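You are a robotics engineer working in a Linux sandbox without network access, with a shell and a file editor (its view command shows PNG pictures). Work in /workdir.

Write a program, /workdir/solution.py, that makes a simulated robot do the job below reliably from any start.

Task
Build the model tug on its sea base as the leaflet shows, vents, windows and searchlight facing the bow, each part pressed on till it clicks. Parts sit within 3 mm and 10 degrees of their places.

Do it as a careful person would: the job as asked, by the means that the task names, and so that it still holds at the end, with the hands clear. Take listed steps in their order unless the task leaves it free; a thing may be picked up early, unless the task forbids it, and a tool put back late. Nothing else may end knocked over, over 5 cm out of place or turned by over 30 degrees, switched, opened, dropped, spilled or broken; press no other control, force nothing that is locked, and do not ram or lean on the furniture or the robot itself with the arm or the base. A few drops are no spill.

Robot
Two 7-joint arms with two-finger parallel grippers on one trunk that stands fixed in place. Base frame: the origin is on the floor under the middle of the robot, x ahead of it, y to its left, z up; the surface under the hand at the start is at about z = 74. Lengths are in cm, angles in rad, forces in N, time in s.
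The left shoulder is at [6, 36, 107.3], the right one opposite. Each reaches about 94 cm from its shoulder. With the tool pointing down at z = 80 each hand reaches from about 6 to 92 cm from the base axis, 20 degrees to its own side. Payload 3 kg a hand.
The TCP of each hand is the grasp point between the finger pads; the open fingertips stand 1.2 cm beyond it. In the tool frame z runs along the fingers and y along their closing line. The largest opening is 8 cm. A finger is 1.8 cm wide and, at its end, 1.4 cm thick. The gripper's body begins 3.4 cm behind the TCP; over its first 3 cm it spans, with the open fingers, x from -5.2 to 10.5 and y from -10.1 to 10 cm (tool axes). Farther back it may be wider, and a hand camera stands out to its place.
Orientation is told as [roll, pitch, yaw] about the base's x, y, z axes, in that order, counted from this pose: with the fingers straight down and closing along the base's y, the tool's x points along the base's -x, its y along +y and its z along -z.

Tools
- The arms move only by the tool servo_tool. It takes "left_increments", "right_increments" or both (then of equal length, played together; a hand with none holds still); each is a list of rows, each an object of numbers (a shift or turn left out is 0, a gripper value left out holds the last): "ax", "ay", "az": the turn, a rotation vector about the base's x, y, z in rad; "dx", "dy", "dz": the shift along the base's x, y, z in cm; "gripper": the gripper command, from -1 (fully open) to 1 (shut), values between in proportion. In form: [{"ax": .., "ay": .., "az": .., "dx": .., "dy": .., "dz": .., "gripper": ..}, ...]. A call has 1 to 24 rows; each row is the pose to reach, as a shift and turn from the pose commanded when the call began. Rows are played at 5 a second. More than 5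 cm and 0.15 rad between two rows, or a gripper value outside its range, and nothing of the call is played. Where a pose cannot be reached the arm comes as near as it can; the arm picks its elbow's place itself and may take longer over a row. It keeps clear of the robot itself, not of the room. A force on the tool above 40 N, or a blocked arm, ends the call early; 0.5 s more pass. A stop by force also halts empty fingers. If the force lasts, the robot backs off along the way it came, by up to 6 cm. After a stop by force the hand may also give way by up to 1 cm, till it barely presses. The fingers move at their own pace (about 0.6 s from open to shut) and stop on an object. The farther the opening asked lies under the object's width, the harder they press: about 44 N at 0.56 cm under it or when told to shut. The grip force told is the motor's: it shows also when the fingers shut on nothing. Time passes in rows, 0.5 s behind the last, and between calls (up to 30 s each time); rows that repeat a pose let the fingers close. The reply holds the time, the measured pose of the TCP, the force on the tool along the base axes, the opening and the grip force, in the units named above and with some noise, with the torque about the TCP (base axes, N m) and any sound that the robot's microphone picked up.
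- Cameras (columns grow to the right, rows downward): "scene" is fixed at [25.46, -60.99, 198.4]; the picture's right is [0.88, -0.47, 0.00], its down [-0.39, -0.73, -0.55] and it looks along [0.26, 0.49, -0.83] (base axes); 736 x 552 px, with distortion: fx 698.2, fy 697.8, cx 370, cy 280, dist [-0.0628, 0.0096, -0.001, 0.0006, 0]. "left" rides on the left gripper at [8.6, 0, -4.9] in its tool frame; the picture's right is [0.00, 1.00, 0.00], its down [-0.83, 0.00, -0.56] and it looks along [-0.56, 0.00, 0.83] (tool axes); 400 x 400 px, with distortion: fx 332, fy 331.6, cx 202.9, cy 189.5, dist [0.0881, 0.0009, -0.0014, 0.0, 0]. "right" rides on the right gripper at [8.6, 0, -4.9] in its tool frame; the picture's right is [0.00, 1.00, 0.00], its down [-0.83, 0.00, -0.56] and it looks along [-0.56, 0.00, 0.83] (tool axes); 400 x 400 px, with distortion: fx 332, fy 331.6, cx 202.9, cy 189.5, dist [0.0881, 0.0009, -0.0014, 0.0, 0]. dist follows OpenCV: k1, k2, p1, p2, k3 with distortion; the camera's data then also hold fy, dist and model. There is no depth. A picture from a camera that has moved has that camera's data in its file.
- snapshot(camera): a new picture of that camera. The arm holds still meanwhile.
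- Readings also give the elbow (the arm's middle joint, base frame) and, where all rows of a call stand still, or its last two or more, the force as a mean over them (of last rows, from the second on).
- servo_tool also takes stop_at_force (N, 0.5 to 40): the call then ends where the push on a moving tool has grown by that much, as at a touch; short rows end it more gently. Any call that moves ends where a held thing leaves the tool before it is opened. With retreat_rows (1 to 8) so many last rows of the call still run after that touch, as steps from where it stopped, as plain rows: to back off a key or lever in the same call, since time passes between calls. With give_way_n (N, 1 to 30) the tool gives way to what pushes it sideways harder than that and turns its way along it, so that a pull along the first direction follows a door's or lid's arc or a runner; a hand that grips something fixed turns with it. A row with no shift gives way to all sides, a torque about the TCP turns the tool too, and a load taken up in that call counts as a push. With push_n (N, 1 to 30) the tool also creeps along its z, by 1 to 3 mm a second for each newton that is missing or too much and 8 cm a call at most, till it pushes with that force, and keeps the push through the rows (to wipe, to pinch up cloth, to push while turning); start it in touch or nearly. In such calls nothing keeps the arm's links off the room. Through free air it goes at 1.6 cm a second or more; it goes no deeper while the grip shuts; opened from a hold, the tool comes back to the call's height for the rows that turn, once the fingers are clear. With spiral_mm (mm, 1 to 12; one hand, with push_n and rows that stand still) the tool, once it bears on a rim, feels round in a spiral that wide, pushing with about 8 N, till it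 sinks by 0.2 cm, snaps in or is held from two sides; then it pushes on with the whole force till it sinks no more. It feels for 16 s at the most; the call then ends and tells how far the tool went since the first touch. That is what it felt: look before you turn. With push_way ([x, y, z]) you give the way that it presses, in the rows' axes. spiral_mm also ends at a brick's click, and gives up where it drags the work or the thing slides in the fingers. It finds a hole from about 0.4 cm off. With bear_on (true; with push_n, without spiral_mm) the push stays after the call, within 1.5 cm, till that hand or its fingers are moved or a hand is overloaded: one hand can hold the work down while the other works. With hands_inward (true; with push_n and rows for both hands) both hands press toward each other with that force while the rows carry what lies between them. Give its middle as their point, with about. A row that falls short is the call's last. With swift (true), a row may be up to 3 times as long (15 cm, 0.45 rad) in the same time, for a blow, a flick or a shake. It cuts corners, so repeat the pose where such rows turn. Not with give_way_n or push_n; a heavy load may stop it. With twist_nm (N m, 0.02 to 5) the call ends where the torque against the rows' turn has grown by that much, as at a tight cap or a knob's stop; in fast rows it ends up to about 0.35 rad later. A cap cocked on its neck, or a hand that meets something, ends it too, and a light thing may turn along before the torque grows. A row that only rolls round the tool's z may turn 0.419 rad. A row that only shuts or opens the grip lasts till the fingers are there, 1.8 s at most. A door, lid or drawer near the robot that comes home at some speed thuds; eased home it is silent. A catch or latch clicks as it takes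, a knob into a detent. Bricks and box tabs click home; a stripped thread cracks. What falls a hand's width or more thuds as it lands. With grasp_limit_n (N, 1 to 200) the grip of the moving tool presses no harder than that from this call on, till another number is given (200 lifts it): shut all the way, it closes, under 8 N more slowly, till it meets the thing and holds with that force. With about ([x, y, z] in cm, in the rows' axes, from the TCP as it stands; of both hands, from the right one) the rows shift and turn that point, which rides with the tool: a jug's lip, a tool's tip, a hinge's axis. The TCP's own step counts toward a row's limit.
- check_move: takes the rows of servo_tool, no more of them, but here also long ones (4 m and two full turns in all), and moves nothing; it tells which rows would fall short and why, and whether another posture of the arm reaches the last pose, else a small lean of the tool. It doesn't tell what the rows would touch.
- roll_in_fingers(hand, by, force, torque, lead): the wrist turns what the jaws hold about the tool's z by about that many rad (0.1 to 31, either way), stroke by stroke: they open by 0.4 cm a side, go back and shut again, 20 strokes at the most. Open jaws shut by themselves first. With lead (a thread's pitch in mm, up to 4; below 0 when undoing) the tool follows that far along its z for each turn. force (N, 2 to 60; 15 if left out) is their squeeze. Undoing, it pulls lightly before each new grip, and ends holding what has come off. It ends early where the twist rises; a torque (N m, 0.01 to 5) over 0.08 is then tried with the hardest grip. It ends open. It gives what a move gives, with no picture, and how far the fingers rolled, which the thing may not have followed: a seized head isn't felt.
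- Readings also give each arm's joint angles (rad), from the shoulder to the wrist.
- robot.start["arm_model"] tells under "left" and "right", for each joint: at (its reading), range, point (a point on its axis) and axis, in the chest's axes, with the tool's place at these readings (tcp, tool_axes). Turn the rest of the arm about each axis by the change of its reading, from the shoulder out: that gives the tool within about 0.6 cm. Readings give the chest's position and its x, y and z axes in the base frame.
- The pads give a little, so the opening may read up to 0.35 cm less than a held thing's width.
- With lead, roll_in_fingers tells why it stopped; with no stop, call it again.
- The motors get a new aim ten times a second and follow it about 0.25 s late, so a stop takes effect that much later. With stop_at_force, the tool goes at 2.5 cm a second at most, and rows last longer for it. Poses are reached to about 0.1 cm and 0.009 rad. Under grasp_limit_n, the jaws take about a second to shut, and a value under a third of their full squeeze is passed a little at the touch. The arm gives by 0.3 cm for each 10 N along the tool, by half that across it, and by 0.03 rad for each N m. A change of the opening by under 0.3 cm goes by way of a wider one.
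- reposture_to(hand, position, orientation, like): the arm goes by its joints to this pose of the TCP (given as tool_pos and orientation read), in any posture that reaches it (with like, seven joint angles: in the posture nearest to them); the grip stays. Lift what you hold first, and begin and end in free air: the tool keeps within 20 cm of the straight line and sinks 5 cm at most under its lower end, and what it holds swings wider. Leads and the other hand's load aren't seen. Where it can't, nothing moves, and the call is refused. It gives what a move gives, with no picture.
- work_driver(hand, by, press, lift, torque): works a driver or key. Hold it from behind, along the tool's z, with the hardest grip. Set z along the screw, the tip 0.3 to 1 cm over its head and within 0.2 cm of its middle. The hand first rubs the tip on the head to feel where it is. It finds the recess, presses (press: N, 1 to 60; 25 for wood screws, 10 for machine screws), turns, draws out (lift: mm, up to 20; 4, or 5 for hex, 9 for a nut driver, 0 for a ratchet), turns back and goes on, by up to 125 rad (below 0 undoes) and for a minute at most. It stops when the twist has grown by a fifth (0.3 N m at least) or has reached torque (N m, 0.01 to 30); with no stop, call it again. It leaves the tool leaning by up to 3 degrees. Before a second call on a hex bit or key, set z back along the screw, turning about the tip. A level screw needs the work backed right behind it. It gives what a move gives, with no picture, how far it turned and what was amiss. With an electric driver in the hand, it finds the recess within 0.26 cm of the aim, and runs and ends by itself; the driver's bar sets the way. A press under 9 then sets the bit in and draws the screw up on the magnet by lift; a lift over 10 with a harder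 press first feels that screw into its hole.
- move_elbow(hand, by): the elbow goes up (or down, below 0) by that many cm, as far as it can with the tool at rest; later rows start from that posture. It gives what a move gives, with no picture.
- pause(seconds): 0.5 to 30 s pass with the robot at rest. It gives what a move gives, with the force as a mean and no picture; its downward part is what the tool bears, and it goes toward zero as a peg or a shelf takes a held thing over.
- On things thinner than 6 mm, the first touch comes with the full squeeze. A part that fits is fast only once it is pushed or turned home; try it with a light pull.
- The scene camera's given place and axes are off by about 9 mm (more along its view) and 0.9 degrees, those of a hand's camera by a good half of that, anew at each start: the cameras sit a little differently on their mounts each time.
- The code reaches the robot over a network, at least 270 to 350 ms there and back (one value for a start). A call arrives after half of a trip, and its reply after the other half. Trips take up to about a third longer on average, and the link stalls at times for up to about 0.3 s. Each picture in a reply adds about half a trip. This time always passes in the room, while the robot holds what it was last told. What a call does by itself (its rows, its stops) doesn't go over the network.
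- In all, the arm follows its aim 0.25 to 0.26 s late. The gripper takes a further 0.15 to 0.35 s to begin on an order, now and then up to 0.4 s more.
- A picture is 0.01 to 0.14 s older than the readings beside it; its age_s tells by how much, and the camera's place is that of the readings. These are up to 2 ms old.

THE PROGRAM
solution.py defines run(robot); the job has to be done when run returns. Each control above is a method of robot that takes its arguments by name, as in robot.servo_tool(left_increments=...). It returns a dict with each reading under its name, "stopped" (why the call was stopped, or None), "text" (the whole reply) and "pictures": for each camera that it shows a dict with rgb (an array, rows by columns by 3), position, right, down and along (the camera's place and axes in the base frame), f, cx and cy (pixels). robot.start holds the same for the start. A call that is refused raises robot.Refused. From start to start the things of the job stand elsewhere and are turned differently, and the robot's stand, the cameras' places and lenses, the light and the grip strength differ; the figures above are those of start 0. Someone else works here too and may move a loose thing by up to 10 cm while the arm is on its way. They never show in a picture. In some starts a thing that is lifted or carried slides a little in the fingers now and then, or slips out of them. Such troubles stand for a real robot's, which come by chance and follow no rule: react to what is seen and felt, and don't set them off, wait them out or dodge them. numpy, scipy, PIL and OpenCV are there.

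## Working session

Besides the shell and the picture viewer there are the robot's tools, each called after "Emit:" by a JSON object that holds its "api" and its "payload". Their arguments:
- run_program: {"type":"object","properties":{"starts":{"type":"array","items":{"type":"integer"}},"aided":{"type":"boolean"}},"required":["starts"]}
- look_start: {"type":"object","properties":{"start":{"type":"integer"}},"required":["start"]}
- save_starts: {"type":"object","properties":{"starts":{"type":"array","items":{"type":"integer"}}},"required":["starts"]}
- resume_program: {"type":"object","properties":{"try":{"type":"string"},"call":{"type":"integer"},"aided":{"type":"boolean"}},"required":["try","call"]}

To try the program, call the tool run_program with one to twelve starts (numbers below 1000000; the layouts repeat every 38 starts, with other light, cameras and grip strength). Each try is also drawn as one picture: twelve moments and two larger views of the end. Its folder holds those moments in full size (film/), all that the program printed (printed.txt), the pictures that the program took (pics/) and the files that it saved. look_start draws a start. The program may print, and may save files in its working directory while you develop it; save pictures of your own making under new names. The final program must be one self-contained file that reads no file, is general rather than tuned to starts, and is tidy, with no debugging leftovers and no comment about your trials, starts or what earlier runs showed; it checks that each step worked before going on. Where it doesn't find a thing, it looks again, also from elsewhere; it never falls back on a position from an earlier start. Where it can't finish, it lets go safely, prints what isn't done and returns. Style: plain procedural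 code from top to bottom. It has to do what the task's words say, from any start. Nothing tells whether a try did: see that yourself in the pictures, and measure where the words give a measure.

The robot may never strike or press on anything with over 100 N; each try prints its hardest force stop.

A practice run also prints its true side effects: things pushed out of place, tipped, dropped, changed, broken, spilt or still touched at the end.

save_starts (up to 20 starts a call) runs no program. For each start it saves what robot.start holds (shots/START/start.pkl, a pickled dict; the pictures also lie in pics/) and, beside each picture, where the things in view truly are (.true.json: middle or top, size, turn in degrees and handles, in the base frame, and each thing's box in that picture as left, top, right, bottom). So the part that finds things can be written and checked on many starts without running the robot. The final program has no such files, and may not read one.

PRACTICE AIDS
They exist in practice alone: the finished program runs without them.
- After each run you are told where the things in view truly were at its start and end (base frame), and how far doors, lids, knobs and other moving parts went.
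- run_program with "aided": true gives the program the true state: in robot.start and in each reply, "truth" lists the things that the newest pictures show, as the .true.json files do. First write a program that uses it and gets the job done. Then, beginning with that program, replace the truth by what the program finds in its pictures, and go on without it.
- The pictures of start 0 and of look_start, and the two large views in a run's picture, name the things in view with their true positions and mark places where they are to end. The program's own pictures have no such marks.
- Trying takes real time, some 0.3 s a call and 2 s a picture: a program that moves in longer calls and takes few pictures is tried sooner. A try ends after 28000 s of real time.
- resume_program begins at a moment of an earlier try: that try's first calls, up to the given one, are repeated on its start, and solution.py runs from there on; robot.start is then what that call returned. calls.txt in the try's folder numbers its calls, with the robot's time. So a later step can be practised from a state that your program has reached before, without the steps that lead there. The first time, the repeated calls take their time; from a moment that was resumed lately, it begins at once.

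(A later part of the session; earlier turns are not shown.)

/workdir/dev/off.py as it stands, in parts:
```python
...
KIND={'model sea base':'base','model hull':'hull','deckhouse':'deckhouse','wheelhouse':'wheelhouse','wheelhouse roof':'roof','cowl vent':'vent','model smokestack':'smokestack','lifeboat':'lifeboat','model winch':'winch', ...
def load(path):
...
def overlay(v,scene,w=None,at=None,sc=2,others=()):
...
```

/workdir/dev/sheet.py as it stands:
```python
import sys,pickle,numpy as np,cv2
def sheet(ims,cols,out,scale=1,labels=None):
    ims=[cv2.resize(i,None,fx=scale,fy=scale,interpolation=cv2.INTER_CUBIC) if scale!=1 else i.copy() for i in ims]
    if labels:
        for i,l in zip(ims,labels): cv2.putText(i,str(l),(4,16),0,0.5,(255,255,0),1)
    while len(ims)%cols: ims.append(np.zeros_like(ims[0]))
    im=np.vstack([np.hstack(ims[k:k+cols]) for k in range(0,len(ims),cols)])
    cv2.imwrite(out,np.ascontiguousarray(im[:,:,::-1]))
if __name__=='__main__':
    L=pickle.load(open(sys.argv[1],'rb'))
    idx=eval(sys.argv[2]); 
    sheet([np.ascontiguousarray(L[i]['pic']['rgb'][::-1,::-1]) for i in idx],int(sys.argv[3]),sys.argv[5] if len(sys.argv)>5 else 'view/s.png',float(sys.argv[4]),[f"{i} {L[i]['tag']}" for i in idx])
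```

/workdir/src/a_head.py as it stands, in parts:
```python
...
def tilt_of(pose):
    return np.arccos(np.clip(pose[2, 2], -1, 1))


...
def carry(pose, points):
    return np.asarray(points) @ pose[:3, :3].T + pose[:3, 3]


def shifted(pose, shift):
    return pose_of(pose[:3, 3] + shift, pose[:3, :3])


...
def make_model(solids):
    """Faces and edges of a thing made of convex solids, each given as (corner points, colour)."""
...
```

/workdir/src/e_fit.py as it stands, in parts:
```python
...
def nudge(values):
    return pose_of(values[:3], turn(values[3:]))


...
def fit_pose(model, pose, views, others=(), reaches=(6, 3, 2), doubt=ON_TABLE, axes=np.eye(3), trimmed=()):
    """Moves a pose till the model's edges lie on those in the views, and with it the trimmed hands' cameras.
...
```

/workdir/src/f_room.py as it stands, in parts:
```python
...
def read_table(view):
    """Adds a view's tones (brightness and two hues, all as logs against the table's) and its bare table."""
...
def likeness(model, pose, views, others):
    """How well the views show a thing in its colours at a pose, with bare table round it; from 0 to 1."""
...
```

```bash
cd /workdir && cat src/h_job.py dev/tail.py dev/off.py dev/xh.py
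```

```text
# ---------------------------------------------------------------- looking round

LOOK_Z = 103.0
SURVEY = [(42, 10, 0.0), (44, 30, 0.0), (52, 10, 0.9), (70, 8, 0.1), (71, 32, -0.1), (60, 38, -1.2)]
SURE = 0.27  # the certainty from which a part counts as seen


def look(hand):
    view = read_table(take_view(hand))
    rig["pose"][hand] = view["tool"]
    return view


def park_pose(hand):
    return tool_at((38, 44 * SIDE[hand], 105), -0.9 * SIDE[hand])


def park(hand):
    if np.linalg.norm(tool_pose(hand)[:3, 3] - park_pose(hand)[:3, 3]) > 2:
        return travel(hand, park_pose(hand), 8) if "others" in job else move(hand, park_pose(hand), width=8)
    return True


def look_from(hand, poses):
    """Views from those of the poses that the hand gets to."""
    park(OTHER[hand])
    go = travel if "others" in job else move
    return [look(hand) for pose in poses if reach_to_spare(hand, pose) > 0.5 and go(hand, pose, width=8)]


def survey(aside=0):
    """Views of the whole table from both hands; aside varies the viewpoints."""
    return [view for hand in HANDS for view in look_from(hand, [
        tool_at((x - 3 * aside, SIDE[hand] * (y + 3 * aside), LOOK_Z), SIDE[hand] * (yaw - 0.3 * aside))
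        for x, y, yaw in SURVEY])]


def calibrate(views):
    """Finds the sea base, and on it how each camera truly sits on its hand. Adds its views to the others."""
    guess = guess_base(views)
    if guess is None:
        return None
    for hand in HANDS[::-1]:
        middle, _ = wrist_window(hand, guess[:3, 3])
        views += look_from(hand, [aimed_at(hand, guess[:3, 3] + 2 * UP, 28, middle + SIDE[hand] * yaw, pitch)
                                  for yaw, pitch in ((-1.9, 0.15), (0, 0), (1.9, 0.15))])
    guess, fits = guess_base(views), []
    for yaw in (0, np.pi):
        rig["trim"] = {hand: np.eye(4) for hand in HANDS}
        fit = fit_pose(MODELS["base"], guess @ upright(0, 0, 0, yaw), views, (), (30, 20, 12, 6, 3, 2), trimmed=HANDS)
        fits.append((*fit, rig["trim"]))
    pose, share, rig["trim"] = max(fits, key=lambda fit: fit[1])
    return pose if share > 0.68 else None


def map_table():
    """Looks over the table till it knows the base, the leaflet's stand and all else that stands there."""
    views = [read_table(view_of(hand, rig["start"]["pictures"][hand])) for hand in HANDS]
    for attempt in range(3):
        views += survey(attempt)
        job["base"] = calibrate(views)
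        job["leaflet"] = None if job["base"] is None else find_leaflet(views, [(job["boat"], job["base"])])
        if job["leaflet"] is not None:
            break
        views = []
    else:
        return False
    for part in sorted(job["loose"], key=lambda part: -MODELS[part["kind"]]["radius"]):
        spot(part, views)
    job["others"] = other_things(views, scene_without())
    taken, seen = carve(views, at_height(GRID, TABLE_Z + 0.6))
    job["bare"] = cv2.erode((~taken & (seen > 1)).astype(np.uint8), np.ones((15, 15))) > 0
    return True


def spot(part, views):
    """Seeks a part in some views, and tells whether it is there."""
    found = search(part["kind"], views, scene_without(part))
    if found and found[0][0] > SURE:
        part.update(pose=found[0][1], views=views_of(MODELS[part["kind"]], found[0][1], views, 4), socket=False)
    else:
        part["pose"] = None
    return part["pose"] is not None


def seek(part):
    """Looks for a part round where it last was, then over the whole table."""
    if part["last"] is not None:
        hand = "left" if part["last"][1] > 0 else "right"
        target = np.r_[part["last"][:2], TABLE_Z]
        heading = np.arctan2(*(target - shoulder(hand))[1::-1])
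        poses = [aimed_at(hand, target, 36, heading + yaw, -0.1) for yaw in (-0.8, 0, 0.8)]
        if spot(part, look_from(hand, poses)):
            return True
    return spot(part, survey(1)) or spot(part, survey(-1))


def recheck(part, view):
    """Refits a loose part to a close view, and tells whether it is still about where it was."""
    kind, others = part["kind"], scene_without(part)
    certainty, pose = settle(kind, part["pose"], [view], others)
    if certainty < SURE:
        part.update(last=part["pose"][:3, 3], pose=None)
        return False
    part["views"] = [view] + part["views"] * int(np.linalg.norm((pose - part["pose"])[:3, 3]) < 0.4)
    pose = settle(kind, pose, part["views"], others)[1]
    if kind in ROUND:
        pose = upright(*pose[:3, 3], yaw_of(part["pose"]))
    change, part["pose"] = inverse(part["pose"]) @ pose, pose
    return np.linalg.norm(change[:3, 3]) < 0.8 and abs(yaw_of(change)) < 0.2


def refit_boat(views, others=()):
    """Refits the boat to some views, and tells whether it is still about where it was."""
    pose, share = fit_pose(job["boat"], job["base"], views, [*scene_without()[1:], *others], (9, 4, 2, 2),
                           (0.3, 0.3, 1e-4, 1e-5, 1e-5, 0.02))
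    if share > 0.5:
        job["base"] = pose
    return share > 0.5


# ---------------------------------------------------------------- handling a part

def holds(hand, part):
    return abs(opening(hand) - part["width"]) < 0.4 and opening(hand) > 0.1


def refit_held(part, view, doubt):
    """Refits how a part lies in the fingers, and tells whether the view shows it so."""
    pose, share = fit_pose(MODELS[part["kind"]], view["tool"] @ part["held"], [view], scene_without(part),
                           (12, 6, 3, 2), doubt, view["tool"][:3, :3])
    if share > 0.4:
        part["held"] = inverse(view["tool"]) @ pose
    return share > 0.4


def pick_up(part, plan):
    """Takes a part by a planned grip and lifts it. Tells whether it is in the hand."""
    hand, grip, model = plan["hand"], plan["grip"], MODELS[part["kind"]]
    back = (model["high"][2] - grip[2, 3] + 3.5) * grip[:3, 2] / grip[2, 2]
    wide = plan["width"] + GAP
    if not (park(OTHER[hand]) and travel(hand, part["pose"] @ shifted(grip, back), wide)
            and recheck(part, look(hand))):
        return False
    if move(hand, part["pose"] @ grip, stop_at_force=8):
        set_opening(hand, 0)
        if -0.45 < opening(hand) - plan["width"] < 0.7 and opening(hand) > 0.1:
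            part.update(held=inverse(tool_pose(hand)) @ part["pose"], width=opening(hand), last=part["pose"][:3, 3],
                        pose=None)
            move(hand, shifted(tool_pose(hand), 3 * UP), pace=0.4)
            if holds(hand, part) and refit_held(part, look(hand), (0.15, 0.15, 0.04, 0.03, 0.03, 0.05)):
                return True
            move(hand, shifted(tool_pose(hand), -2.9 * UP), stop_at_force=4)
        set_opening(hand, wide)
    move(hand, shifted(tool_pose(hand), -4 * tool_pose(hand)[:3, 2]), pace=0.4)
    return False


def socket_yaw(part, view, pose):
    """How the square socket in a round part's underside is turned in the part's frame, or None."""
    square = np.moveaxis(np.mgrid[-2:2:0.025, -2:2:0.025], 0, -1)
    tones, _ = sample(view, "tones", carry(pose, at_height(square, 0)))
    hue = (np.log(SOLIDS[part["kind"]][0][1]) @ TONES)[1:]
    coloured = (tones[..., 1:] @ hue / (hue @ hue) > 0.5).astype(np.uint8)
    outlines = cv2.findContours(coloured, cv2.RETR_EXTERNAL, cv2.CHAIN_APPROX_NONE)[0]
    if not outlines:
        return None
    face = cv2.fillConvexPoly(np.zeros_like(coloured), cv2.convexHull(max(outlines, key=cv2.contourArea)), 1)
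    face = cv2.erode(face, cv2.getStructuringElement(cv2.MORPH_ELLIPSE, (17, 17))) > 0
    if not face.any():
        return None
    dark = face & (tones[..., 0] < np.mean(np.percentile(tones[face, 0], (10, 70))))
    count, patches, stats, _ = cv2.connectedComponentsWithStats(dark.astype(np.uint8))
    if count < 2:
        return None
    hole = square[patches == 1 + stats[1:, cv2.CC_STAT_AREA].argmax()] @ (1, 1j)
    hole -= hole.mean()
    corners = np.sum(hole ** 4) / np.sum(np.abs(hole) ** 4)
    return np.angle(-corners) / 4 if abs(corners) > 0.25 and 0.4 < len(hole) * 0.025 ** 2 < 1.4 else None


def read_socket(hand, part):
    """Shows a round part's underside to the other hand, to learn how its socket is turned."""
    side, other = SIDE[hand], OTHER[hand]
    ready = tool_at((50, 14 * side, 104), 0)
    shown = tool_at((50, 12 * side, 104), 0, (-side * np.pi / 2, 0, 0))
    if not (travel(hand, ready, load=part) and move(hand, shown) and holds(hand, part)):
        return False
    for distance, pitch in ((16, -0.97), (18, -0.8), (15, -1.05)):
        viewpoint = aimed_at(other, (shown @ part["held"])[:3, 3], distance, side * np.pi / 2, pitch)
        move(other, shifted(viewpoint, (0, -8 * side, 0)), viewpoint)
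        yaw = socket_yaw(part, look(other), tool_pose(hand) @ part["held"])
        if yaw is not None:
            part.update(held=part["held"] @ upright(0, 0, 0, yaw), socket=True)
            break
    move(other, shifted(viewpoint, (0, -12 * side, 0)), park_pose(other))
    return move(hand, ready) and part["socket"]


def let_go(hand, part):
    """Opens the fingers round a part and draws them back along themselves."""
    set_opening(hand, min(part["width"] + RELEASE_GAP, 8))
    move(hand, shifted(tool_pose(hand), -3.5 * tool_pose(hand)[:3, 2]), pace=0.3)
    part["held"] = None


def put_down(hand, part, seat):
    """Stands a held part on a free place of the table."""
    pose = plan_rest(hand, part, seat)
    if pose is None or not travel(hand, shifted(pose, HOVER * UP) @ inverse(part["held"]), load=part):
        return False
    refit_held(part, look(hand), SLIDING)
    move(hand, shifted(pose, -0.3 * UP) @ inverse(part["held"]), stop_at_force=3)
    let_go(hand, part)
    part.update(pose=pose, views=[])
    return True


SLIDING = (0.2, 0.05, 0.05, 0.01, 0.03, 0.01)


def clicks(since):
    """How many more joints have snapped home than have popped loose, from some sound on."""
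    return rig["heard"][since:].count("snap") - rig["heard"][since:].count("pop")


def press_on(hand, part, place):
    """Lines a held part up over its place on the boat and presses it on. Tells whether it clicked."""
    def over(height):
        return shifted(job["base"] @ place, height * UP) @ inverse(part["held"])

    if not travel(hand, over(HOVER), load=part):
        return False
    view = look(hand)
    refit_held(part, view, SLIDING)
    if part["kind"] not in ("hull", "deckhouse"):
        refit_boat([view], [(MODELS[part["kind"]], view["tool"] @ part["held"])])
    move(hand, over(1.15))
    look(hand)
    move(hand, over(1.05))
    since = len(rig["heard"])
    for force, feel in ((8, {}), (14, {}), (20, {}), (14, {"spiral_mm": 3}), (25, {"spiral_mm": 3})):
        servo(hand, [{}] * 5, push_n=force, push_way=[0, 0, -1], **feel)
        if clicks(since) > 0:
            return True
    move(hand, over(HOVER), pace=0.3)
    return False


def add_to_boat(part, place):
    job["loose"] = [other for other in job["loose"] if other is not part]
    job["solids"] += [(carry(place, points), colour) for points, colour in SOLIDS[part["kind"]]]
    job["boat"] = make_model(job["solids"])


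def fit_part(kind, seat):
    """Brings a loose part of a kind to its seat, with as many new tries as it needs. Tells whether it is on."""
    part = min((part for part in job["loose"] if part["kind"] == kind), key=lambda part: part["pose"] is None)
    for attempt in range(10):
        if part["pose"] is None and not seek(part):
            return False
        plan = plan_grip(part, seat)
        if plan is None:
            return False
        hand = plan["hand"]
        if kind in ("hull", "deckhouse"):
            middle, _ = wrist_window(hand, job["base"][:3, 3])
            yaw = coordinates(hand, job["base"] @ upright(*seat, 0) @ plan["grip"])[3]
            refit_boat(look_from(hand, [aimed_at(hand, carry(job["base"], seat), 22, yaw)]))
        if not pick_up(part, plan):
            continue
        if kind not in ROUND or part["socket"] or read_socket(hand, part):
            cost, place = best_seat(hand, part["held"], kind, seat, part["width"], obstacles(part))
            for _ in range(2 if cost < REGRIP + attempt else 0):
                if holds(hand, part) and press_on(hand, part, place):
                    let_go(hand, part)
                    add_to_boat(part, place)
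                    return True
        if holds(hand, part):
            if not put_down(hand, part, seat):
                return False
        else:
            part.update(last=tool_pose(hand)[:3, 3], held=None)
    return False


# ---------------------------------------------------------------- the job

def run(robot):
    rig.update(robot=robot, start=robot.start, reading={}, pose={}, heard=[], table={},
               trim={hand: np.eye(4) for hand in HANDS})
    note(robot.start)
    rig["mount"] = {hand: inverse(tool_pose(hand)) @ camera_frame(robot.start["pictures"][hand]) for hand in HANDS}
    job.clear()
    job.update(solids=list(SOLIDS["base"]), boat=MODELS["base"],
               loose=[dict(kind=kind, pose=None, last=None, held=None, socket=False) for _, kind, _ in STEPS])
    if not map_table():
        print("Not done: the sea base or the leaflet was not found.")
        return
    for number, (name, kind, seat) in enumerate(STEPS):
        if not fit_part(kind, seat):
            print("Not done:", ", ".join(step[0] for step in STEPS[number:]))
            break
    for hand in HANDS:
        park(hand)


# ================================================================ development only
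import pickle as _pk, time as _time, traceback as _tb, sys as _sys
np.set_printoptions(precision=2, suppress=True, linewidth=200)
_LOG, _TXT, _DEPTH, _TRUTH, _N = [], [], [0], {}, [0]
_KIND = {'model sea base': 'base', 'model hull': 'hull', 'deckhouse': 'deckhouse', 'wheelhouse': 'wheelhouse', 'wheelhouse roof': 'roof', 'cowl vent': 'vent', 'model smokestack': 'smokestack', 'lifeboat': 'lifeboat', 'model winch': 'winch', 'model mast': 'mast', 'model buoy': 'buoy'}
def _say(*a): _TXT.append(f"{_N[0]:3d} {_T[0]:5.0f} " + " " * _DEPTH[0] + " ".join(str(x) for x in a))
_T = [0.0]
def _p(pose): return "None" if pose is None else f"{pose[:3, 3]} y{np.degrees(yaw_of(pose)):.1f} t{np.degrees(tilt_of(pose)):.1f}"
def _tool(h, pose): c = coordinates(h, pose); return f"{c[:3]} y{np.degrees(c[3]):.0f} l{np.degrees(c[4:6]).round(0)}"
def _true(kind, pose):
    ts = [t for t in _TRUTH.get("now") or [] if _KIND.get(t["name"]) == kind]
    if not ts or pose is None: return ""
    m = carry(pose, MODELS[kind]["middle"]); t = min(ts, key=lambda t: np.linalg.norm(m - t["centre"])); n = SYMMETRY.get(kind, 1)
    return f"| err {m - t['centre']} y{np.degrees(wrap(n * (yaw_of(pose) - np.radians(t['yaw']))) / n):.1f} tilt {t['tilt']}"
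class _Robot:
    def __init__(s, r): s.r = r; s.start = r.start; s.Refused = r.Refused
    def __getattr__(s, name):
        def call(**kw):
            _N[0] += 1
            out = getattr(s.r, name)(**kw)
            _T[0] = out.get("time_s", _T[0])
            if name == "snapshot": _TRUTH["now"] = out.get("truth")
            if name != "snapshot":
                extra = [l[:150] for l in out["text"].split("\n") if not l.startswith(("left", "right", "time", "chest", "stops so"))]
                h = "left" if "left_increments" in kw or kw.get("hand") == "left" else "right"
                opts = {k: v for k, v in kw.items() if "increments" not in k and k != "push_way"}
                if extra or out.get("stopped") or "push_n" in kw:
                    _say("  >", name[:5], h[0], opts, out.get(h + "_tool_pos"), "F", out.get(h + "_wrist_force"), "w", out.get(h + "_gripper_width"), out.get("stopped") or "", extra)
            return out
        return call
def _state():
    return dict(base=job.get("base"), leaflet=job.get("leaflet"), built=len(STEPS) - len(job["loose"]), solids=list(job["solids"]),
                loose=[{k: v for k, v in p.items() if k != "views"} for p in job["loose"]])
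_take = take_view
def take_view(hand):
    v = _take(hand); f = _sys._getframe(2); tag = []
    while f and len(tag) < 3:
        if f.f_code.co_name not in ("look", "wrapped", "look_from", "<listcomp>"): tag.append(f.f_code.co_name)
        f = f.f_back
    _LOG.append(dict(v, tag=" ".join(tag[:1]), call=_N[0], truth=_TRUTH.get("now"), state=_state(), q=rig["reading"][hand + "_joint angles"])); v["n"] = len(_LOG) - 1
    return v
def _wrap(name, before=None, after=None):
    if name not in globals(): return
    fn = globals()[name]
    def wrapped(*a, **k):
        if before: _say(name, before(*a, **k))
        _DEPTH[0] += 1
        try: out = fn(*a, **k)
        finally: _DEPTH[0] -= 1
        if after:
            text = after(out, *a, **k)
            if text is not None: _say(name, "->", text)
        return out
    globals()[name] = wrapped
_SH = [0, 0]
_wrap("fit_pose", after=lambda o, *a, **k: _SH.__setitem__(0, round(o[1], 2)))
_wrap("settle", after=lambda o, *a, **k: _SH.__setitem__(1, round(o[0], 2)))
_wrap("search", after=lambda o, kind, *a, **k: f"{kind} " + " ".join(f"{c:.2f}{p[:2, 3].round(0)}" for c, p in o[:4]))
_wrap("calibrate", after=lambda o, v: f"{_p(o)} {[(rig['trim'][h][:3, 3], turn_vector(rig['trim'][h]) * 100) for h in HANDS]}")
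_wrap("find_leaflet", after=lambda o, *a: _p(o))
_wrap("fit_part", before=lambda kind, *a: f"=========== {kind}", after=lambda o, *a: o)
_wrap("seek", before=lambda part: part["kind"], after=lambda o, part: _p(part["pose"]))
_wrap("plan_grip", after=lambda o, part, seat: o and f"{_p(part['pose'])} {o['hand']} cost {o['cost']:.1f} w{o['width']} {_tool(o['hand'], part['pose'] @ o['grip'])}")
_wrap("plan_rest", after=lambda o, *a: _p(o))
_wrap("recheck", after=lambda o, part, v: f"{o} #{v['n']} cert {_SH[1]} {_p(part['pose'])} {_true(part['kind'], part['pose'])}")
_wrap("refit_held", after=lambda o, part, v, *a: f"{o} #{v['n']} share {_SH[0]} w{opening(v['hand'])} {part['held'][:3, 3]} {_true(part['kind'], v['tool'] @ part['held'])}")
_wrap("refit_boat", after=lambda o, vs, *a: f"{o} #{[v['n'] for v in vs]} share {_SH[0]} {_p(job['base'])} {_true('base', job['base'])}")
_wrap("socket_yaw", after=lambda o, part, v, pose: f"#{v['n']} {o if o is None else np.degrees(o).round(1)}")
_wrap("travel", after=lambda o, h, g, *a, **k: None if o else f"FAILED {h} {_tool(h, g)} at {_tool(h, tool_pose(h))}")
_wrap("move", after=lambda o, h, *g, **k: None if o else f"short {h} {_tool(h, g[-1])} at {_tool(h, tool_pose(h))} q {np.array(rig['reading'][h + '_joint angles'])}")
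_wrap("pick_up", after=lambda o, part, plan: None if o else f"False w{opening(plan['hand'])}")
_wrap("press_on", before=lambda h, part, place: "to " + _tool(h, job["base"] @ place @ inverse(part["held"])), after=lambda o, *a: o)
_wrap("put_down", after=lambda o, *a: o)
for _name in globals().get("_EXTRA", ()): _wrap(_name, after=lambda o, *a, **k: o)
_run = run
def run(robot):
    try: _run(_Robot(robot))
    except Exception: _say(_tb.format_exc()); print("CRASH")
    finally:
        open("trace.txt", "w").write("\n".join(_TXT) + "\n")
        _pk.dump(dict(log=_LOG, start={k: v for k, v in robot.start.items()}, mount=rig["mount"], trim=rig["trim"], others=job.get("others"), bare=job.get("bare")), open("log.pkl", "wb"))
        print("heard", rig["heard"].count("snap"), "snap", rig["heard"].count("pop"), "pop")
import pickle,sys,glob,time,os
import numpy as np
np.set_printoptions(precision=3,suppress=True,linewidth=170)
sys.path.insert(0,'/workdir/dev')
from sheet import sheet
for f in sorted(glob.glob('/workdir/src/*.py')): exec(compile(open(f).read(),f,'exec'))
KIND={'model sea base':'base','model hull':'hull','deckhouse':'deckhouse','wheelhouse':'wheelhouse','wheelhouse roof':'roof','cowl vent':'vent','model smokestack':'smokestack','lifeboat':'lifeboat','model winch':'winch','model mast':'mast','model buoy':'buoy'}
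def load(path):
    D=pickle.load(open(path,'rb'))
    rig.update(start=D['start'],mount=D['mount'],trim=D.get('trim') or {h:np.eye(4) for h in HANDS},reading=dict(D['start']),heard=[],table={},pose={})
    T={}
    for v in D['log']:
        for t in v.get('truth') or []:
            if t['name'] in KIND and not any(k==KIND[t['name']] and np.hypot(*(p[:2,3]-t['centre'][:2]))<1 for k,p in T.values()):
                T[len(T)]=(KIND[t['name']],upright(*t['centre'][:2],74,np.radians(t['yaw'])))
    return D['log'],list(T.values())
def flip(im): return np.ascontiguousarray(im[::-1,::-1])
def overlay(v,scene,w=None,at=None,sc=2,others=()):
    im=cv2.resize(np.clip(v['rgb']*1.2,0,255).astype(np.uint8),None,fx=sc,fy=sc,interpolation=cv2.INTER_CUBIC)
    for m,p in scene:
        px=visible_edges(m,p,v,others,2)[1]
        for u in ((px+0.5)*sc-0.5).round().astype(int): im[u[1],u[0]]=(0,255,0)
    if w:
        c=(project(v,at)*sc).clip(w*sc,(400-w)*sc).astype(int); im=im[c[1]-w*sc:c[1]+w*sc,c[0]-w*sc:c[0]+w*sc]
    return flip(im)
import numpy as np
def mk(robot,h):
    def go(tag,n=3,g=None,ramp=False,**kw):
        row={k:kw.pop(k) for k in list(kw) if k in('dx','dy','dz','ax','ay','az')}
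        rows=[{k:v*(min(1,(i+1)/(n-2)) if ramp else 1) for k,v in row.items()} for i in range(n)]
        if g is not None: rows=[dict(r,gripper=g) for r in rows]
        if 'push_n' in kw: kw['push_way']=[0,0,-1]
        try: r=robot.servo_tool(**{h+'_increments':rows},**kw)
        except robot.Refused as e: print(tag,'refused',e); return None,''
        hd=[l for l in r['text'].split('\n') if l.startswith('heard')]
        print(tag,r[h+'_tool_pos'],np.round(np.degrees(r[h+'_orientation']),1),'F',r[h+'_wrist_force'],'T',r[h+'_torque'],r[h+'_gripper_width'],hd or '',(r['stopped'] or '')[:60])
        return r,' '.join(hd)
    return go
def heights(robot,h='left'):
    r=robot.snapshot(camera=h); print('   Z',[(t['name'][-9:],t['centre'][2],t['tilt']) for t in r['truth'] if any(k in t['name'] for k in('wheel','hull','deckh'))])
def brief(robot,h):
    def go(tag,n=3,g=None,ramp=False,quiet=False,**kw):
        row={k:kw.pop(k) for k in list(kw) if k in('dx','dy','dz','ax','ay','az')}
        rows=[{k:v*(min(1,(i+1)/(n-2)) if ramp else 1) for k,v in row.items()} for i in range(n)]
        if g is not None: rows=[dict(r,gripper=g) for r in rows]
        if 'push_n' in kw: kw['push_way']=[0,0,-1]
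        r=robot.servo_tool(**{h+'_increments':rows},**kw)
        hd=' '.join(l[6:] for l in r['text'].split('\n') if l.startswith('heard'))
        line=f"{tag} z{r[h+'_tool_pos'][2]} F{r[h+'_wrist_force']} T{r[h+'_torque']}".replace(', ',' ')
        if hd and quiet and go.last: print('  prev',go.last)
        if hd or not quiet: print(line,hd); go.last=None
        else: go.last=line
        return r,hd
    go.last=None
    return go
def goto(robot,h,go,p,g=None):
    r=robot.servo_tool(**{h+'_increments':[{}]*2})
    d=np.array(p)-r[h+'_tool_pos']; n=int(np.linalg.norm(d)/2)+3
    return go('goto',n,g=g,ramp=True,quiet=True,dx=float(d[0]),dy=float(d[1]),dz=float(d[2]))
def tools(robot,h):
    go=brief(robot,h)
    def press(top,tag='down',step=0.1):
        for k in range(40):
            r,hd=go(tag,4,dz=-step,quiet=True)
            if r[h+'_wrist_force'][2]>top or 'pop' in hd: break
        print('top',go.last)
    def touch(tag,x,y,z,top=3):
        goto(robot,h,go,(x,y,90),g=1); goto(robot,h,go,(x,y,z+1.2+0.35)); press(top,tag); goto(robot,h,go,(x,y,90))
    return go,press,touch
```

View /workdir/start0/pics/000_scene.png

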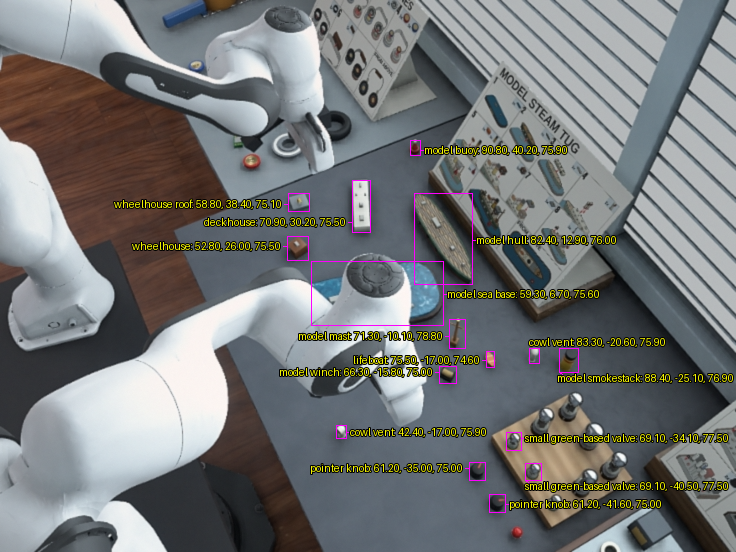

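```bash
cd /workdir && cat > dev/t10.py <<'EOF'
exec(open('/workdir/dev/off.py').read())
for s in (3,5,11,16):
    log,T=load(f'runs/010_start{s}/log.pkl')
    for v in log[:14]: read_table(v)
    seen=set()
    for n,v in enumerate(log):
        if v['tag']!='pick_up' or not v['truth']: continue
        st=v['state']
        if any(p['held'] is not None for p in st['loose']): continue
        read_table(v)
        p=min((p for p in st['loose'] if p['pose'] is not None),key=lambda p:np.linalg.norm(p['pose'][:2,3]-v['tool'][:2,3]))
        k=p['kind']
        if (k,tuple(p['pose'][:2,3].round(0))) in seen: continue
        seen.add((k,tuple(p['pose'][:2,3].round(0))))
        others=[(make_model(st['solids']),st['base']),(MODELS['leaflet'],st['leaflet'])]+[(MODELS[q['kind']],q['pose']) for q in st['loose'] if q is not p and q['pose'] is not None]
        out=[]
        for d in ((0,0),(2.5,0),(0,2.5),(-3,-3),(0,-4)):
            R=(18,9,4,2) if MODELS[k]['radius']>6 else (8,4,2)
            f,sh=fit_pose(MODELS[k],shifted(p['pose'],(*d,0)),[v],others,R)
            out.append(f"{sh:.2f}/{likeness(MODELS[k],f,[v],others):.2f}({np.linalg.norm((f-p['pose'])[:3,3]):.1f})")
        print(s,n,k,*out)
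EOF
OPENBLAS_NUM_THREADS=1 python3 dev/t10.py; grep -n "press_on\|push_n" runs/010_start11/trace.txt | cut -c1-200 | head -24
```

```text
3 19 hull 0.69/0.35(0.1) 0.31/0.12(2.7) 0.59/0.33(2.6) 0.20/0.19(4.2) 0.48/0.28(4.0)
5 19 hull 0.53/0.67(0.1) 0.18/0.41(2.5) 0.28/0.60(2.3) 0.28/0.18(4.4) 0.29/0.45(4.0)
5 24 deckhouse 0.97/0.94(0.1) 0.32/0.51(2.1) 0.11/0.52(2.7) 0.11/0.20(4.2) 0.14/0.52(3.6)
5 28 vent 1.00/0.93(0.1) 0.22/0.61(2.4) 0.03/0.59(2.5) 0.00/0.31(4.2) 0.05/0.44(4.0)
11 19 hull 0.62/0.45(0.1) 0.26/0.10(2.5) 0.39/0.31(2.4) 0.11/0.19(4.1) 0.54/0.40(3.9)
11 24 deckhouse 0.89/0.86(0.0) 0.23/0.63(2.6) 0.26/0.44(2.2) 0.26/0.16(4.7) 0.31/0.20(3.6)
11 28 vent 1.00/0.93(0.1) 0.05/0.26(2.2) 0.10/0.38(2.5) 0.29/0.07(4.3) 0.22/0.07(3.9)
11 32 vent 0.79/0.70(0.0) 0.00/0.56(2.5) 0.13/0.42(2.6) 0.13/0.72(4.0) 0.08/0.59(4.4)
11 37 lifeboat 0.01/0.04(0.2) 0.01/0.05(2.5) 0.00/0.02(2.5) 0.00/0.01(4.2) 0.01/0.04(4.0)
11 41 lifeboat 0.91/0.35(0.2) 0.03/0.04(2.5) 0.00/0.03(2.5) 0.00/0.05(4.2) 0.00/0.04(4.0)
11 45 smokestack 0.86/0.62(0.0) 0.12/0.08(2.5) 0.13/0.13(2.5) 0.01/0.17(4.1) 0.03/0.06(3.8)
11 50 wheelhouse 0.92/0.75(0.0) 0.16/0.13(2.5) 0.09/0.18(2.6) 0.01/0.10(4.1) 0.10/0.07(3.9)
11 54 roof 0.95/0.86(0.1) 0.16/0.61(2.5) 0.07/0.54(2.4) 0.08/0.49(4.4) 0.01/0.57(3.9)
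11 60 mast 0.95/0.57(0.1) 0.01/0.03(2.5) 0.03/0.03(3.3) 0.01/0.03(4.4) 0.01/0.04(3.9)
11 64 winch 0.79/0.63(0.0) 0.18/0.16(2.5) 0.07/0.22(2.4) 0.00/0.16(4.2) 0.09/0.16(3.6)
11 68 buoy 0.99/0.42(0.1) 0.17/0.13(2.6) 0.06/0.09(2.2) 0.05/0.07(4.2) 0.13/0.01(4.0)
11 72 buoy 0.92/0.28(0.2) 0.01/0.05(2.4) 0.04/0.03(2.4) 0.01/0.06(4.2) 0.00/0.06(4.0)
16 19 hull 0.66/0.61(0.2) 0.25/0.18(2.6) 0.56/0.57(2.4) 0.12/0.23(4.2) 0.49/0.44(3.8)
19: 51   152  press_on to [63.34  6.56 80.76] y-179 l[-1. 12.]
21: 60   174     > servo l {'push_n': 8} [63.17, 6.39, 81.73] F [-1.5, -0.8, 5.6] w 2.74  []
22: 61   176     > servo l {'push_n': 14} [63.22, 6.37, 81.72] F [-1.8, 1.0, 11.5] w 2.74  []
23: 62   178     > servo l {'push_n': 20} [63.24, 6.36, 81.72] F [-3.0, 2.4, 17.5] w 2.74  []
24: 63   184     > servo l {'push_n': 14, 'spiral_mm': 3} [63.34, 6.52, 80.83] F [0.6, -0.9, -0.1] w 2.74 stopped in row 5 (left hand): it sank and bears again, or is held from two sides; the commande
25: 63   184  press_on -> True
32: 75   212  press_on to [63.35  2.96 80.98] y-90 l[ 0. -0.]
34: 83   228     > servo l {'push_n': 8} [63.39, 2.99, 81.05] F [0.3, 4.3, 4.6] w 3.55  ['heard: snap']
35: 83   228  press_on -> True
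41: 94   257  press_on to [64.43  5.15 84.68] y180 l[  1. -42.]
44:103   277     > servo r {'push_n': 8} [64.3, 5.15, 84.71] F [0.8, 0.2, 7.8] w 1.23  ['heard: snap']
45:103   277  press_on -> True
54:117   315  press_on to [62.23  5.21 84.64] y0 l[0. 0.]
57:125   336     > servo l {'push_n': 8} [62.41, 5.22, 84.69] F [-3.8, 1.4, 8.4] w 1.23  ['heard: snap']
58:125   336  press_on -> True
70:149   397  press_on to [63.44  8.23 83.18] y-90 l[ 1. -0.]
73:157   415     > servo l {'push_n': 8} [63.41, 8.07, 83.25] F [-2.1, 1.6, 7.9] w 1.42  ['heard: snap']
74:157   415  press_on -> True
81:175   468  press_on to [63.48  1.99 86.63] y131 l[-0.  0.]
84:182   485     > servo r {'push_n': 8} [63.34, 2.11, 86.67] F [-5.7, -0.1, 3.1] w 2.17  ['heard: snap']
85:182   485  press_on -> True
91:193   515  press_on to [63.51 -1.82 83.51] y-90 l[-1.  0.]
94:201   532     > servo l {'push_n': 8} [63.37, -1.94, 83.58] F [-4.9, 1.9, 9.3] w 3.33  ['heard: snap']
95:201   532  press_on -> True
```

```bash
cd /workdir && grep -h "calibrate\|refit_boat\|refit_held\|recheck" runs/010_start11/trace.txt | sed -e 's/  */ /g' | cut -c1-170 | head -50; cat dev/t9.py | head -50
```

```text
 39 89 calibrate -> [62.23 3.02 74. ] y-89.8 t0.0 [(array([-0.1 , -0.3 , 0.62]), array([-0.2 , -0.58, 0.01])), (array([ 0.45, -0.06, -1.21]), array([0.32, 0.25, 0.17]))]
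 43 130 refit_boat -> True #[18] share 0.79 [62.17 3.03 74. ] y-89.9 t0.0 | err [-0.07 0.04 0.05] y0.1 tilt 0
 47 141 recheck -> True #19 cert 0.45 [77.26 3.51 74. ] y91.8 t0.0 | err [ 0.06 0.01 -0.05] y-0.2 tilt 0
 51 152 refit_held -> True #20 share 0.64 w2.74 [0.89 3.49 4.3 ] | err [ 0.02 0.02 -0.02] y-0.9 tilt 0
 56 167 refit_held -> True #21 share 0.74 w2.74 [1.1 3.49 4.19] | err [0.17 0.02 0.09] y-1.2 tilt 1
 68 195 refit_boat -> True #[23] share 0.74 [62.19 2.97 74. ] y-89.9 t0.0 | err [-0.05 -0.02 0.05] y0.1 tilt 0
 71 202 recheck -> True #24 cert 0.84 [72.7 28.65 74. ] y-14.7 t0.0 | err [-0. 0.05 0.04] y0.3 tilt 0
 75 212 refit_held -> True #25 share 0.54 w3.55 [0. 0.04 1.58] | err [ 0.04 0.1 -0.04] y0.5 tilt 0
 79 220 refit_held -> True #26 share 0.67 w3.55 [-0.01 0.05 1.54] | err [-0. 0.02 0.07] y0.0 tilt 0
 90 248 recheck -> True #28 cert 0.76 [ 66.63 -33.21 74. ] y148.2 t0.0 | err [ 0.13 -0.01 0.02] y1.2 tilt 0
 94 257 refit_held -> True #29 share 0.78 w1.23 [-2.04 0.02 2.3 ] | err [0.17 0.04 0.04] y0.3 tilt 1
 99 270 refit_held -> True #30 share 0.89 w1.23 [-2.08 0.03 2.29] | err [0.03 0.08 0.03] y1.0 tilt 1
 99 270 refit_boat -> True #[30] share 0.68 [62.13 3.05 74. ] y-89.7 t0.0 | err [-0.11 0.06 0.05] y0.3 tilt 0
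111 299 recheck -> False #32 cert 0.73 [48.63 7.75 74. ] y135.8 t0.0 | err [0.03 0.05 0.02] y0.8 tilt 0
113 305 recheck -> True #33 cert 0.71 [48.62 7.74 74. ] y135.4 t0.0 | err [0.02 0.04 0.02] y0.4 tilt 0
117 315 refit_held -> True #34 share 0.69 w1.23 [-0.06 0.04 3.04] | err [-0.1 0.01 -0.06] y-0.6 tilt 0
121 327 refit_held -> True #35 share 0.64 w1.23 [-0.04 0.03 3.04] | err [0.11 0.08 0.01] y-0.7 tilt 0
121 327 refit_boat -> True #[35] share 0.76 [62.24 3.07 74. ] y-90.1 t0.0 | err [0. 0.08 0.05] y-0.1 tilt 0
132 356 recheck -> False #37 cert 0.0 None 
145 390 recheck -> True #41 cert 0.37 [47.15 1.58 74. ] y-20.7 t0.0 | err [-0.05 0.08 0.07] y-0.7 tilt 0
149 397 refit_held -> True #42 share 0.71 w1.42 [-0.08 -0. 1.58] | err [-0.08 0.11 -0. ] y-0.7 tilt 0
153 407 refit_held -> True #43 share 0.99 w1.42 [-0.09 0.02 1.57] | err [-0.04 -0.06 0.05] y-0.1 tilt 1
153 407 refit_boat -> True #[43] share 0.71 [62.18 3.02 74. ] y-90.0 t0.0 | err [-0.06 0.03 0.05] y-0.0 tilt 0
164 435 recheck -> True #45 cert 0.5 [ 78.93 -13.26 74. ] y-4.1 t0.0 | err [0.13 0.04 0.02] y-33.1 tilt 0
168 443 refit_held -> True #46 share 0.92 w2.17 [-0.08 0.02 5.03] | err [0.22 0.05 0. ] y-33.0 tilt 0
178 476 refit_held -> True #48 share 0.97 w2.17 [-0.07 0.02 5.06] | err [-0.03 0.17 -0.01] y-0.0 tilt 0
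178 476 refit_boat -> True #[48] share 0.79 [62.32 3.08 74. ] y-89.9 t0.0 | err [0.08 0.09 0.05] y0.1 tilt 0
189 504 recheck -> True #50 cert 0.63 [47.21 12.68 74. ] y-37.8 t0.0 | err [ 0.02 -0.03 0.06] y0.2 tilt 0
193 515 refit_held -> True #51 share 0.9 w3.33 [-0.08 0.02 1.91] | err [ 0.08 -0. 0.02] y0.1 tilt 0
197 523 refit_held -> False #52 share 0.33 w3.33 [-0.08 0.02 1.91] | err [-0.04 -0.07 0.05] y-0.3 tilt 1
197 523 refit_boat -> True #[52] share 0.73 [62.22 2.98 74. ] y-90.2 t0.0 | err [-0.02 -0.01 0.05] y-0.2 tilt 0
207 548 recheck -> True #54 cert 0.79 [49.58 27.22 74. ] y46.7 t0.0 | err [-0.02 0.02 0.02] y0.7 tilt 0
211 557 refit_held -> True #55 share 0.9 w3.94 [-0.07 0. 1.29] | err [ 0.08 0.11 -0.03] y0.5 tilt 0
215 567 refit_held -> True #56 share 0.93 w3.94 [-0.08 -0.01 1.29] | err [-0.02 -0.14 -0.04] y0.5 tilt 1
215 567 refit_boat -> True #[56] share 0.76 [62.2 2.99 74. ] y-90.1 t0.0 | err [-0.04 0. 0.05] y-0.1 tilt 0
228 607 refit_held -> True #58 share 0.86 w3.94 [-0.1 -0.02 1.29] | err [-0.01 -0.12 -0.04] y-0.2 tilt 1
228 607 refit_boat -> True #[58] share 0.77 [62.07 3.03 74. ] y-90.2 t0.0 | err [-0.07 0.04 0.05] y-0.2 tilt 0
242 640 recheck -> True #60 cert 0.54 [ 57.51 -24.35 74. ] y32.5 t0.0 | err [0.11 0.05 0.05] y-0.5 tilt 0
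246 648 refit_held -> True #61 share 0.91 w0.46 [-0.08 0.04 7.41] | err [ 0.07 0.03 -0.04] y-1.2 tilt 0
250 659 refit_held -> True #62 share 0.88 w0.46 [-0.09 0.03 7.41] | err [ 0.07 0. -0. ] y-0.3 tilt 1
250 659 refit_boat -> True #[62] share 0.68 [62.15 3.06 74. ] y-90.3 t0.0 | err [0.02 0.07 0.05] y-0.3 tilt 0
261 688 recheck -> True #64 cert 0.51 [ 61.74 -18.3 74. ] y-76.8 t0.0 | err [ 0.04 -0. 0.03] y0.2 tilt 0
265 697 refit_held -> True #65 share 0.59 w2.59 [0.01 0.05 1.46] | err [ 0.02 -0.06 -0.04] y-0.7 tilt 0
269 706 refit_held -> True #66 share 0.64 w2.59 [-0.01 0.04 1.47] | err [ 0.03 -0.15 -0.03] y-0.5 tilt 0
269 706 refit_boat -> True #[66] share 0.63 [62.04 3.03 74. ] y-90.6 t0.0 | err [-0.1 0.04 0.05] y-0.6 tilt 0
279 728 recheck -> True #68 cert 0.39 [56.58 25. 74. ] y-115.2 t0.0 | err [-0.02 0. -0.01] y-42.2 tilt 0
283 737 refit_held -> True #69 share 0.94 w2.15 [-0.01 0.02 1.42] | err [ 0.02 -0. -0.04] y-42.3 tilt 0
293 771 refit_held -> True #71 share 0.95 w2.15 [0.04 0.03 1.41] | err [0.03 0.07 0.02] y-0.5 tilt 1
300 790 recheck -> False #72 cert 0.26 None 
310 814 recheck -> True #76 cert 0.37 [43.55 6.69 74. ] y-115.8 t0.0 | err [ 0.05 -0.01 -0.01] y-25.8 tilt 0
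exec(open('dev/off.py').read())
path=sys.argv[1]; D=pickle.load(open(path,'rb')); L,T=load(path)
def truth_of(v,kind,pose):
    ts=[t for t in v['truth'] if KIND.get(t['name'])==kind]
    m=carry(pose,MODELS[kind]['middle']); return min(ts,key=lambda t:np.linalg.norm(m-t['centre']))
def report():
    E={h:[] for h in HANDS}
    for i,v in enumerate(L):
        st=v['state']; ps=[p for p in st['loose'] if p['held'] is not None]
        if v['tag'] in('pick_up','press_on') and ps and ps[0]['kind'] not in('hull','deckhouse') and L[i-1]['tag']==v['tag']=='pick_up':
            p=ps[0]; k=p['kind']; pv=L[i-1]
            loose=[q for q in pv['state']['loose'] if q['kind']==k and q['pose'] is not None]
            q=min(loose,key=lambda q:np.linalg.norm(q['pose'][:2,3]-v['tool'][:2,3]))
            po,sh=fit_pose(MODELS[k],q['pose'],[pv],(),(6,3,2,2))
            t=truth_of(pv,k,po); e0=(carry(po,MODELS[k]['middle'])-t['centre'])@pv['tool'][:3,:3]
            po,sh=fit_pose(MODELS[k],v['tool']@p['held'],[v],(),(6,3,2,2),(0.3,0.3,0.3,0.001,0.001,0.03),v['tool'][:3,:3])
            t=truth_of(v,k,po); e1=(carry(po,MODELS[k]['middle'])-t['centre'])@v['tool'][:3,:3]
            po,sh=fit_pose(MODELS[k],v['tool']@p['held'],[v],(),(6,3,2,2),(0.3,0.3,0.001,0.001,0.001,0.03))
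            e2=(carry(po,MODELS[k]['middle'])-t['centre'])@v['tool'][:3,:3]
            print(v['hand'],k.ljust(10),'table',e0.round(2),'free',e1.round(2),'zfixed',e2.round(2)); E[v['hand']].append(np.r_[e0,e1,e2])
    for h in HANDS: print(h,np.mean(E[h],0).round(2))
print(rig['trim']['left'][:3,3],rig['trim']['right'][:3,3]); report()
cal=[v for v in L if v['tag'] in('survey','calibrate')]
near_=[v for i,v in enumerate(L) if v['tag']=='press_on' and i<56 and v['state']['built']>=2]
base=L[19]['state']['base']
import copy
# joint fit with the boat as it was in each view
def fit_all(views,pose):
    for it in range(3):
        found=[]
        for v in views:
            m=v.setdefault('model',make_model(v['state']['solids'])); ps=[p for p in v['state']['loose'] if p['held'] is not None]
            oth=[(MODELS[p['kind']],v['tool']@p['held']) for p in ps]
            local,px,n,st=visible_edges(m,pose,v,oth)
            if len(local): o,c=find_edges(v,px,n,st,2); found.append((v,local,px+o[:,None]*n,n,c))
        tr=dict(rig['trim'])
        def res(x):
            rig['trim']={h:tr[h]@nudge(x[3+6*i:9+6*i]*[1,1,1,.01,.01,.01]) for i,h in enumerate(HANDS)}
            p=pose@upright(x[0],x[1],0,x[2]*.01)
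            return np.concatenate([((project(v,carry(p,l))-g)*n).sum(1)*np.sqrt(c) for v,l,g,n,c in found])
        r=least_squares(res,np.zeros(15),loss='cauchy',f_scale=0.5); res(r.x); pose=pose@upright(r.x[0],r.x[1],0,r.x[2]*.01)
    return pose
b=fit_all(cal+near_,base); print(b[:3,3],np.degrees(yaw_of(b)),rig['trim']['left'][:3,3],rig['trim']['right'][:3,3]); report()
```

```bash
cd /workdir && grep -h "refit_held\|stopped\|thud" runs/010_start5/trace.txt | sed -e 's/  */ /g' | cut -c1-200 | head; cat > dev/t11.py <<'EOF'
exec(open('/workdir/dev/off.py').read())
ims=[]
for s in (5,11):
    log,T=load(f'runs/010_start{s}/log.pkl')
    for n,v in enumerate(log):
        st=v['state']; ps=[p for p in st['loose'] if p['held'] is not None]
        if v['tag'] not in('pick_up','press_on') or not ps or log[n-1]['tag']=='press_on': continue
        p=ps[0]; k=p['kind']; m=MODELS[k]
        others=[(make_model(st['solids']),st['base']),(MODELS['leaflet'],st['leaflet'])]
        t=min((t for t in v['truth'] if KIND.get(t['name'])==k),key=lambda t:np.linalg.norm(t['centre']-v['tool'][:3,3]))
        f0,s0=fit_pose(m,v['tool']@p['held'],[v],others,(12,6,3,2),(0.15,0.05,0.04,0.01,0.01,0.02),v['tool'][:3,:3])
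        fs=[fit_pose(m,v['tool']@nudge([0,0,0,0,a,0])@p['held'],[v],others,(20,10,5,3,2),(0.3,0.05,0.3,0.01,0.15,0.02),v['tool'][:3,:3]) for a in (0,0.12,-0.12)]
        f1,s1=max(fs,key=lambda f:f[1])
        e=lambda f:((carry(f,m['middle'])-t['centre'])@v['tool'][:3,:3]).round(2)
        print(s,n,v['tag'][:4],k.ljust(10),f"tight {s0:.2f} {e(f0)} free {s1:.2f} {e(f1)} tilt {np.degrees(tilt_of(f1)):.1f} true {t['tilt']}")
        if s==5: ims.append(overlay(v,[(m,f1)],sc=1))
sheet(ims,'view/a.png') if 0 else cv2.imwrite('view/a.png',np.hstack(ims[:5])[...,::-1])
EOF
OPENBLAS_NUM_THREADS=1 python3 dev/t11.py
```

```text
 50 144 refit_held -> True #20 share 0.7 w5.58 [ 0.13 -0.33 2.31] | err [ 0.03 0.05 -0.02] y0.1 tilt 0
 54 154 refit_held -> True #21 share 0.66 w5.5 [ 0.12 -0.31 2.36] | err [-0.02 -0.04 0.05] y0.8 tilt 6
 61 167 > servo l {'push_n': 14, 'spiral_mm': 3} [55.14, 4.81, 78.97] F [0.5, -0.6, 0.6] w 5.51 stopped in row 5 (left hand): it sank and bears again, or is held from two sides; the commanded pose is 
 62 173 > servo l {'push_n': 25, 'spiral_mm': 3} [55.17, 4.64, 78.68] F [2.0, -0.8, -1.9] w 5.51 stopped in row 5 (left hand): it sank and bears again, or is held from two sides; the commanded pose is
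 75 204 refit_held -> True #25 share 0.73 w3.58 [-0.04 -0.01 1.58] | err [-0.02 -0.05 -0.02] y-0.0 tilt 0
 79 212 refit_held -> True #26 share 0.53 w3.58 [ 0.01 -0.01 1.55] | err [-0.02 0.05 0.06] y0.3 tilt 1
 94 246 refit_held -> True #29 share 0.58 w1.24 [-0.67 0.23 2.95] | err [0.15 0.04 0.02] y-1.4 tilt 7
 96 252 > servo r {} [55.72, 1.36, 88.72] F [-1.3, 1.2, 0.8] w 0.01 stopped in row 10 (right hand): the held thing left the tool; the commanded pose is now the measured one ['heard: thud', 'stopped in
5 20 pick hull       tight 0.70 [0.03 0.01 0.02] free 0.64 [ 0.05  0.03 -0.05] tilt 0.3 true 0
5 21 pres hull       tight 0.68 [-0.03  0.05 -0.04] free 0.68 [-0.03  0.04  0.01] tilt 0.0 true 6
5 25 pick deckhouse  tight 0.71 [-0.03 -0.05  0.03] free 0.75 [-0.04 -0.05  0.01] tilt 0.8 true 0
5 26 pres deckhouse  tight 0.53 [ 0.01  0.05 -0.06] free 0.52 [ 0.02  0.05 -0.06] tilt 0.5 true 1
5 29 pick vent       tight 0.18 [-0.09  0.03 -0.02] free 0.40 [-0.07  0.03  0.16] tilt 5.1 true 7
11 20 pick hull       tight 0.63 [-0.01  0.07  0.02] free 0.62 [0.   0.07 0.01] tilt 1.3 true 0
11 21 pres hull       tight 0.66 [ 0.07 -0.01 -0.07] free 0.75 [ 0.21 -0.01 -0.19] tilt 1.1 true 1
11 25 pick deckhouse  tight 0.62 [0.03 0.1  0.05] free 0.65 [-0.04  0.08 -0.01] tilt 1.2 true 0
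11 26 pres deckhouse  tight 0.67 [ 0.02  0.   -0.05] free 0.74 [ 0.03 -0.01 -0.1 ] tilt 1.1 true 0
11 29 pick vent       tight 0.42 [-0.05 -0.26 -0.11] free 0.44 [-0.04 -0.26 -0.11] tilt 0.3 true 1
11 30 pres vent       tight 1.00 [ 0.03 -0.08 -0.  ] free 0.94 [ 0.04 -0.08 -0.  ] tilt 0.8 true 1
11 34 pick vent       tight 0.67 [-0.07 -0.07  0.06] free 0.80 [-0.05 -0.07  0.11] tilt 3.6 true 0
11 35 pres vent       tight 0.64 [-0.11  0.08 -0.01] free 0.82 [-0.05  0.08  0.15] tilt 8.4 true 0
11 42 pick lifeboat   tight 0.75 [-0.11 -0.1  -0.  ] free 0.89 [-0.04 -0.1  -0.06] tilt 1.2 true 0
11 43 pres lifeboat   tight 0.99 [-0.06 -0.03 -0.05] free 0.99 [ 0.02 -0.04 -0.1 ] tilt 1.1 true 1
11 46 pick smokestack tight 0.93 [-0.2  0.1 -0. ] free 0.95 [-0.19  0.1  -0.  ] tilt 0.2 true 0
11 48 pres smokestack tight 0.98 [-0.14 -0.09  0.  ] free 0.97 [-0.16 -0.1   0.02] tilt 0.1 true 0
11 51 pick wheelhouse tight 0.90 [-0.06  0.04 -0.03] free 0.99 [ 0.06  0.06 -0.13] tilt 0.7 true 0
11 52 pres wheelhouse tight 0.17 [-0.02 -0.05 -0.05] free 0.53 [ 0.24 -0.06 -0.06] tilt 11.6 true 1
11 55 pick roof       tight 0.85 [-0.13  0.02  0.04] free 0.98 [-0.16  0.01  0.03] tilt 1.7 true 0
11 56 pres roof       tight 0.90 [-0.13 -0.02  0.04] free 0.92 [-0.12 -0.01  0.02] tilt 1.1 true 1
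11 61 pick mast       tight 0.76 [-0.06 -0.14  0.04] free 0.73 [ 0.05 -0.14  0.04] tilt 1.8 true 0
11 62 pres mast       tight 0.85 [-0.09 -0.   -0.  ] free 0.89 [-0.05  0.    0.01] tilt 1.0 true 1
11 65 pick winch      tight 0.58 [-0.06 -0.01  0.03] free 0.67 [-0.03 -0.02 -0.01] tilt 6.0 true 0
11 66 pres winch      tight 0.59 [-0.16  0.05  0.03] free 0.80 [-0.29  0.05  0.11] tilt 4.7 true 0
11 69 pick buoy       tight 0.75 [-0.01  0.    0.04] free 1.00 [ 0.03 -0.    0.01] tilt 1.9 true 0
11 77 pick buoy       tight 0.72 [-0.03  0.06  0.02] free 1.00 [ 0.03  0.06 -0.03] tilt 1.8 true 0
11 82 pick buoy       tight 0.85 [-0.04 -0.02  0.02] free 0.83 [-0.04 -0.02  0.01] tilt 0.6 true 0
11 83 pres buoy       tight 0.86 [-0.04  0.03  0.08] free 0.88 [-0.05  0.03  0.09] tilt 0.6 true 0
```

```bash
cd /workdir && cat > dev/t12.py <<'EOF'
exec(open('/workdir/dev/off.py').read())
ims=[]
for s,ns in ((5,(29,21)),(11,(29,35,52,66))):
    log,T=load(f'runs/010_start{s}/log.pkl')
    for n in ns:
        v=log[n]; st=v['state']; p=[p for p in st['loose'] if p['held'] is not None][0]; m=MODELS[p['kind']]
        others=[(make_model(st['solids']),st['base']),(MODELS['leaflet'],st['leaflet'])]
        f0,s0=fit_pose(m,v['tool']@p['held'],[v],others,(12,6,3,2),(0.15,0.05,0.04,0.01,0.01,0.02),v['tool'][:3,:3])
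        ims.append(cv2.resize(overlay(v,[(m,f0)],w=100 if m['radius']<6 else 199,at=carry(f0,m['middle']),others=others),(400,400)))
cv2.imwrite('view/a.png',np.vstack([np.hstack(ims[:3]),np.hstack(ims[3:])])[...,::-1])
EOF
OPENBLAS_NUM_THREADS=1 python3 dev/t12.py
```

```text
(no output)
```

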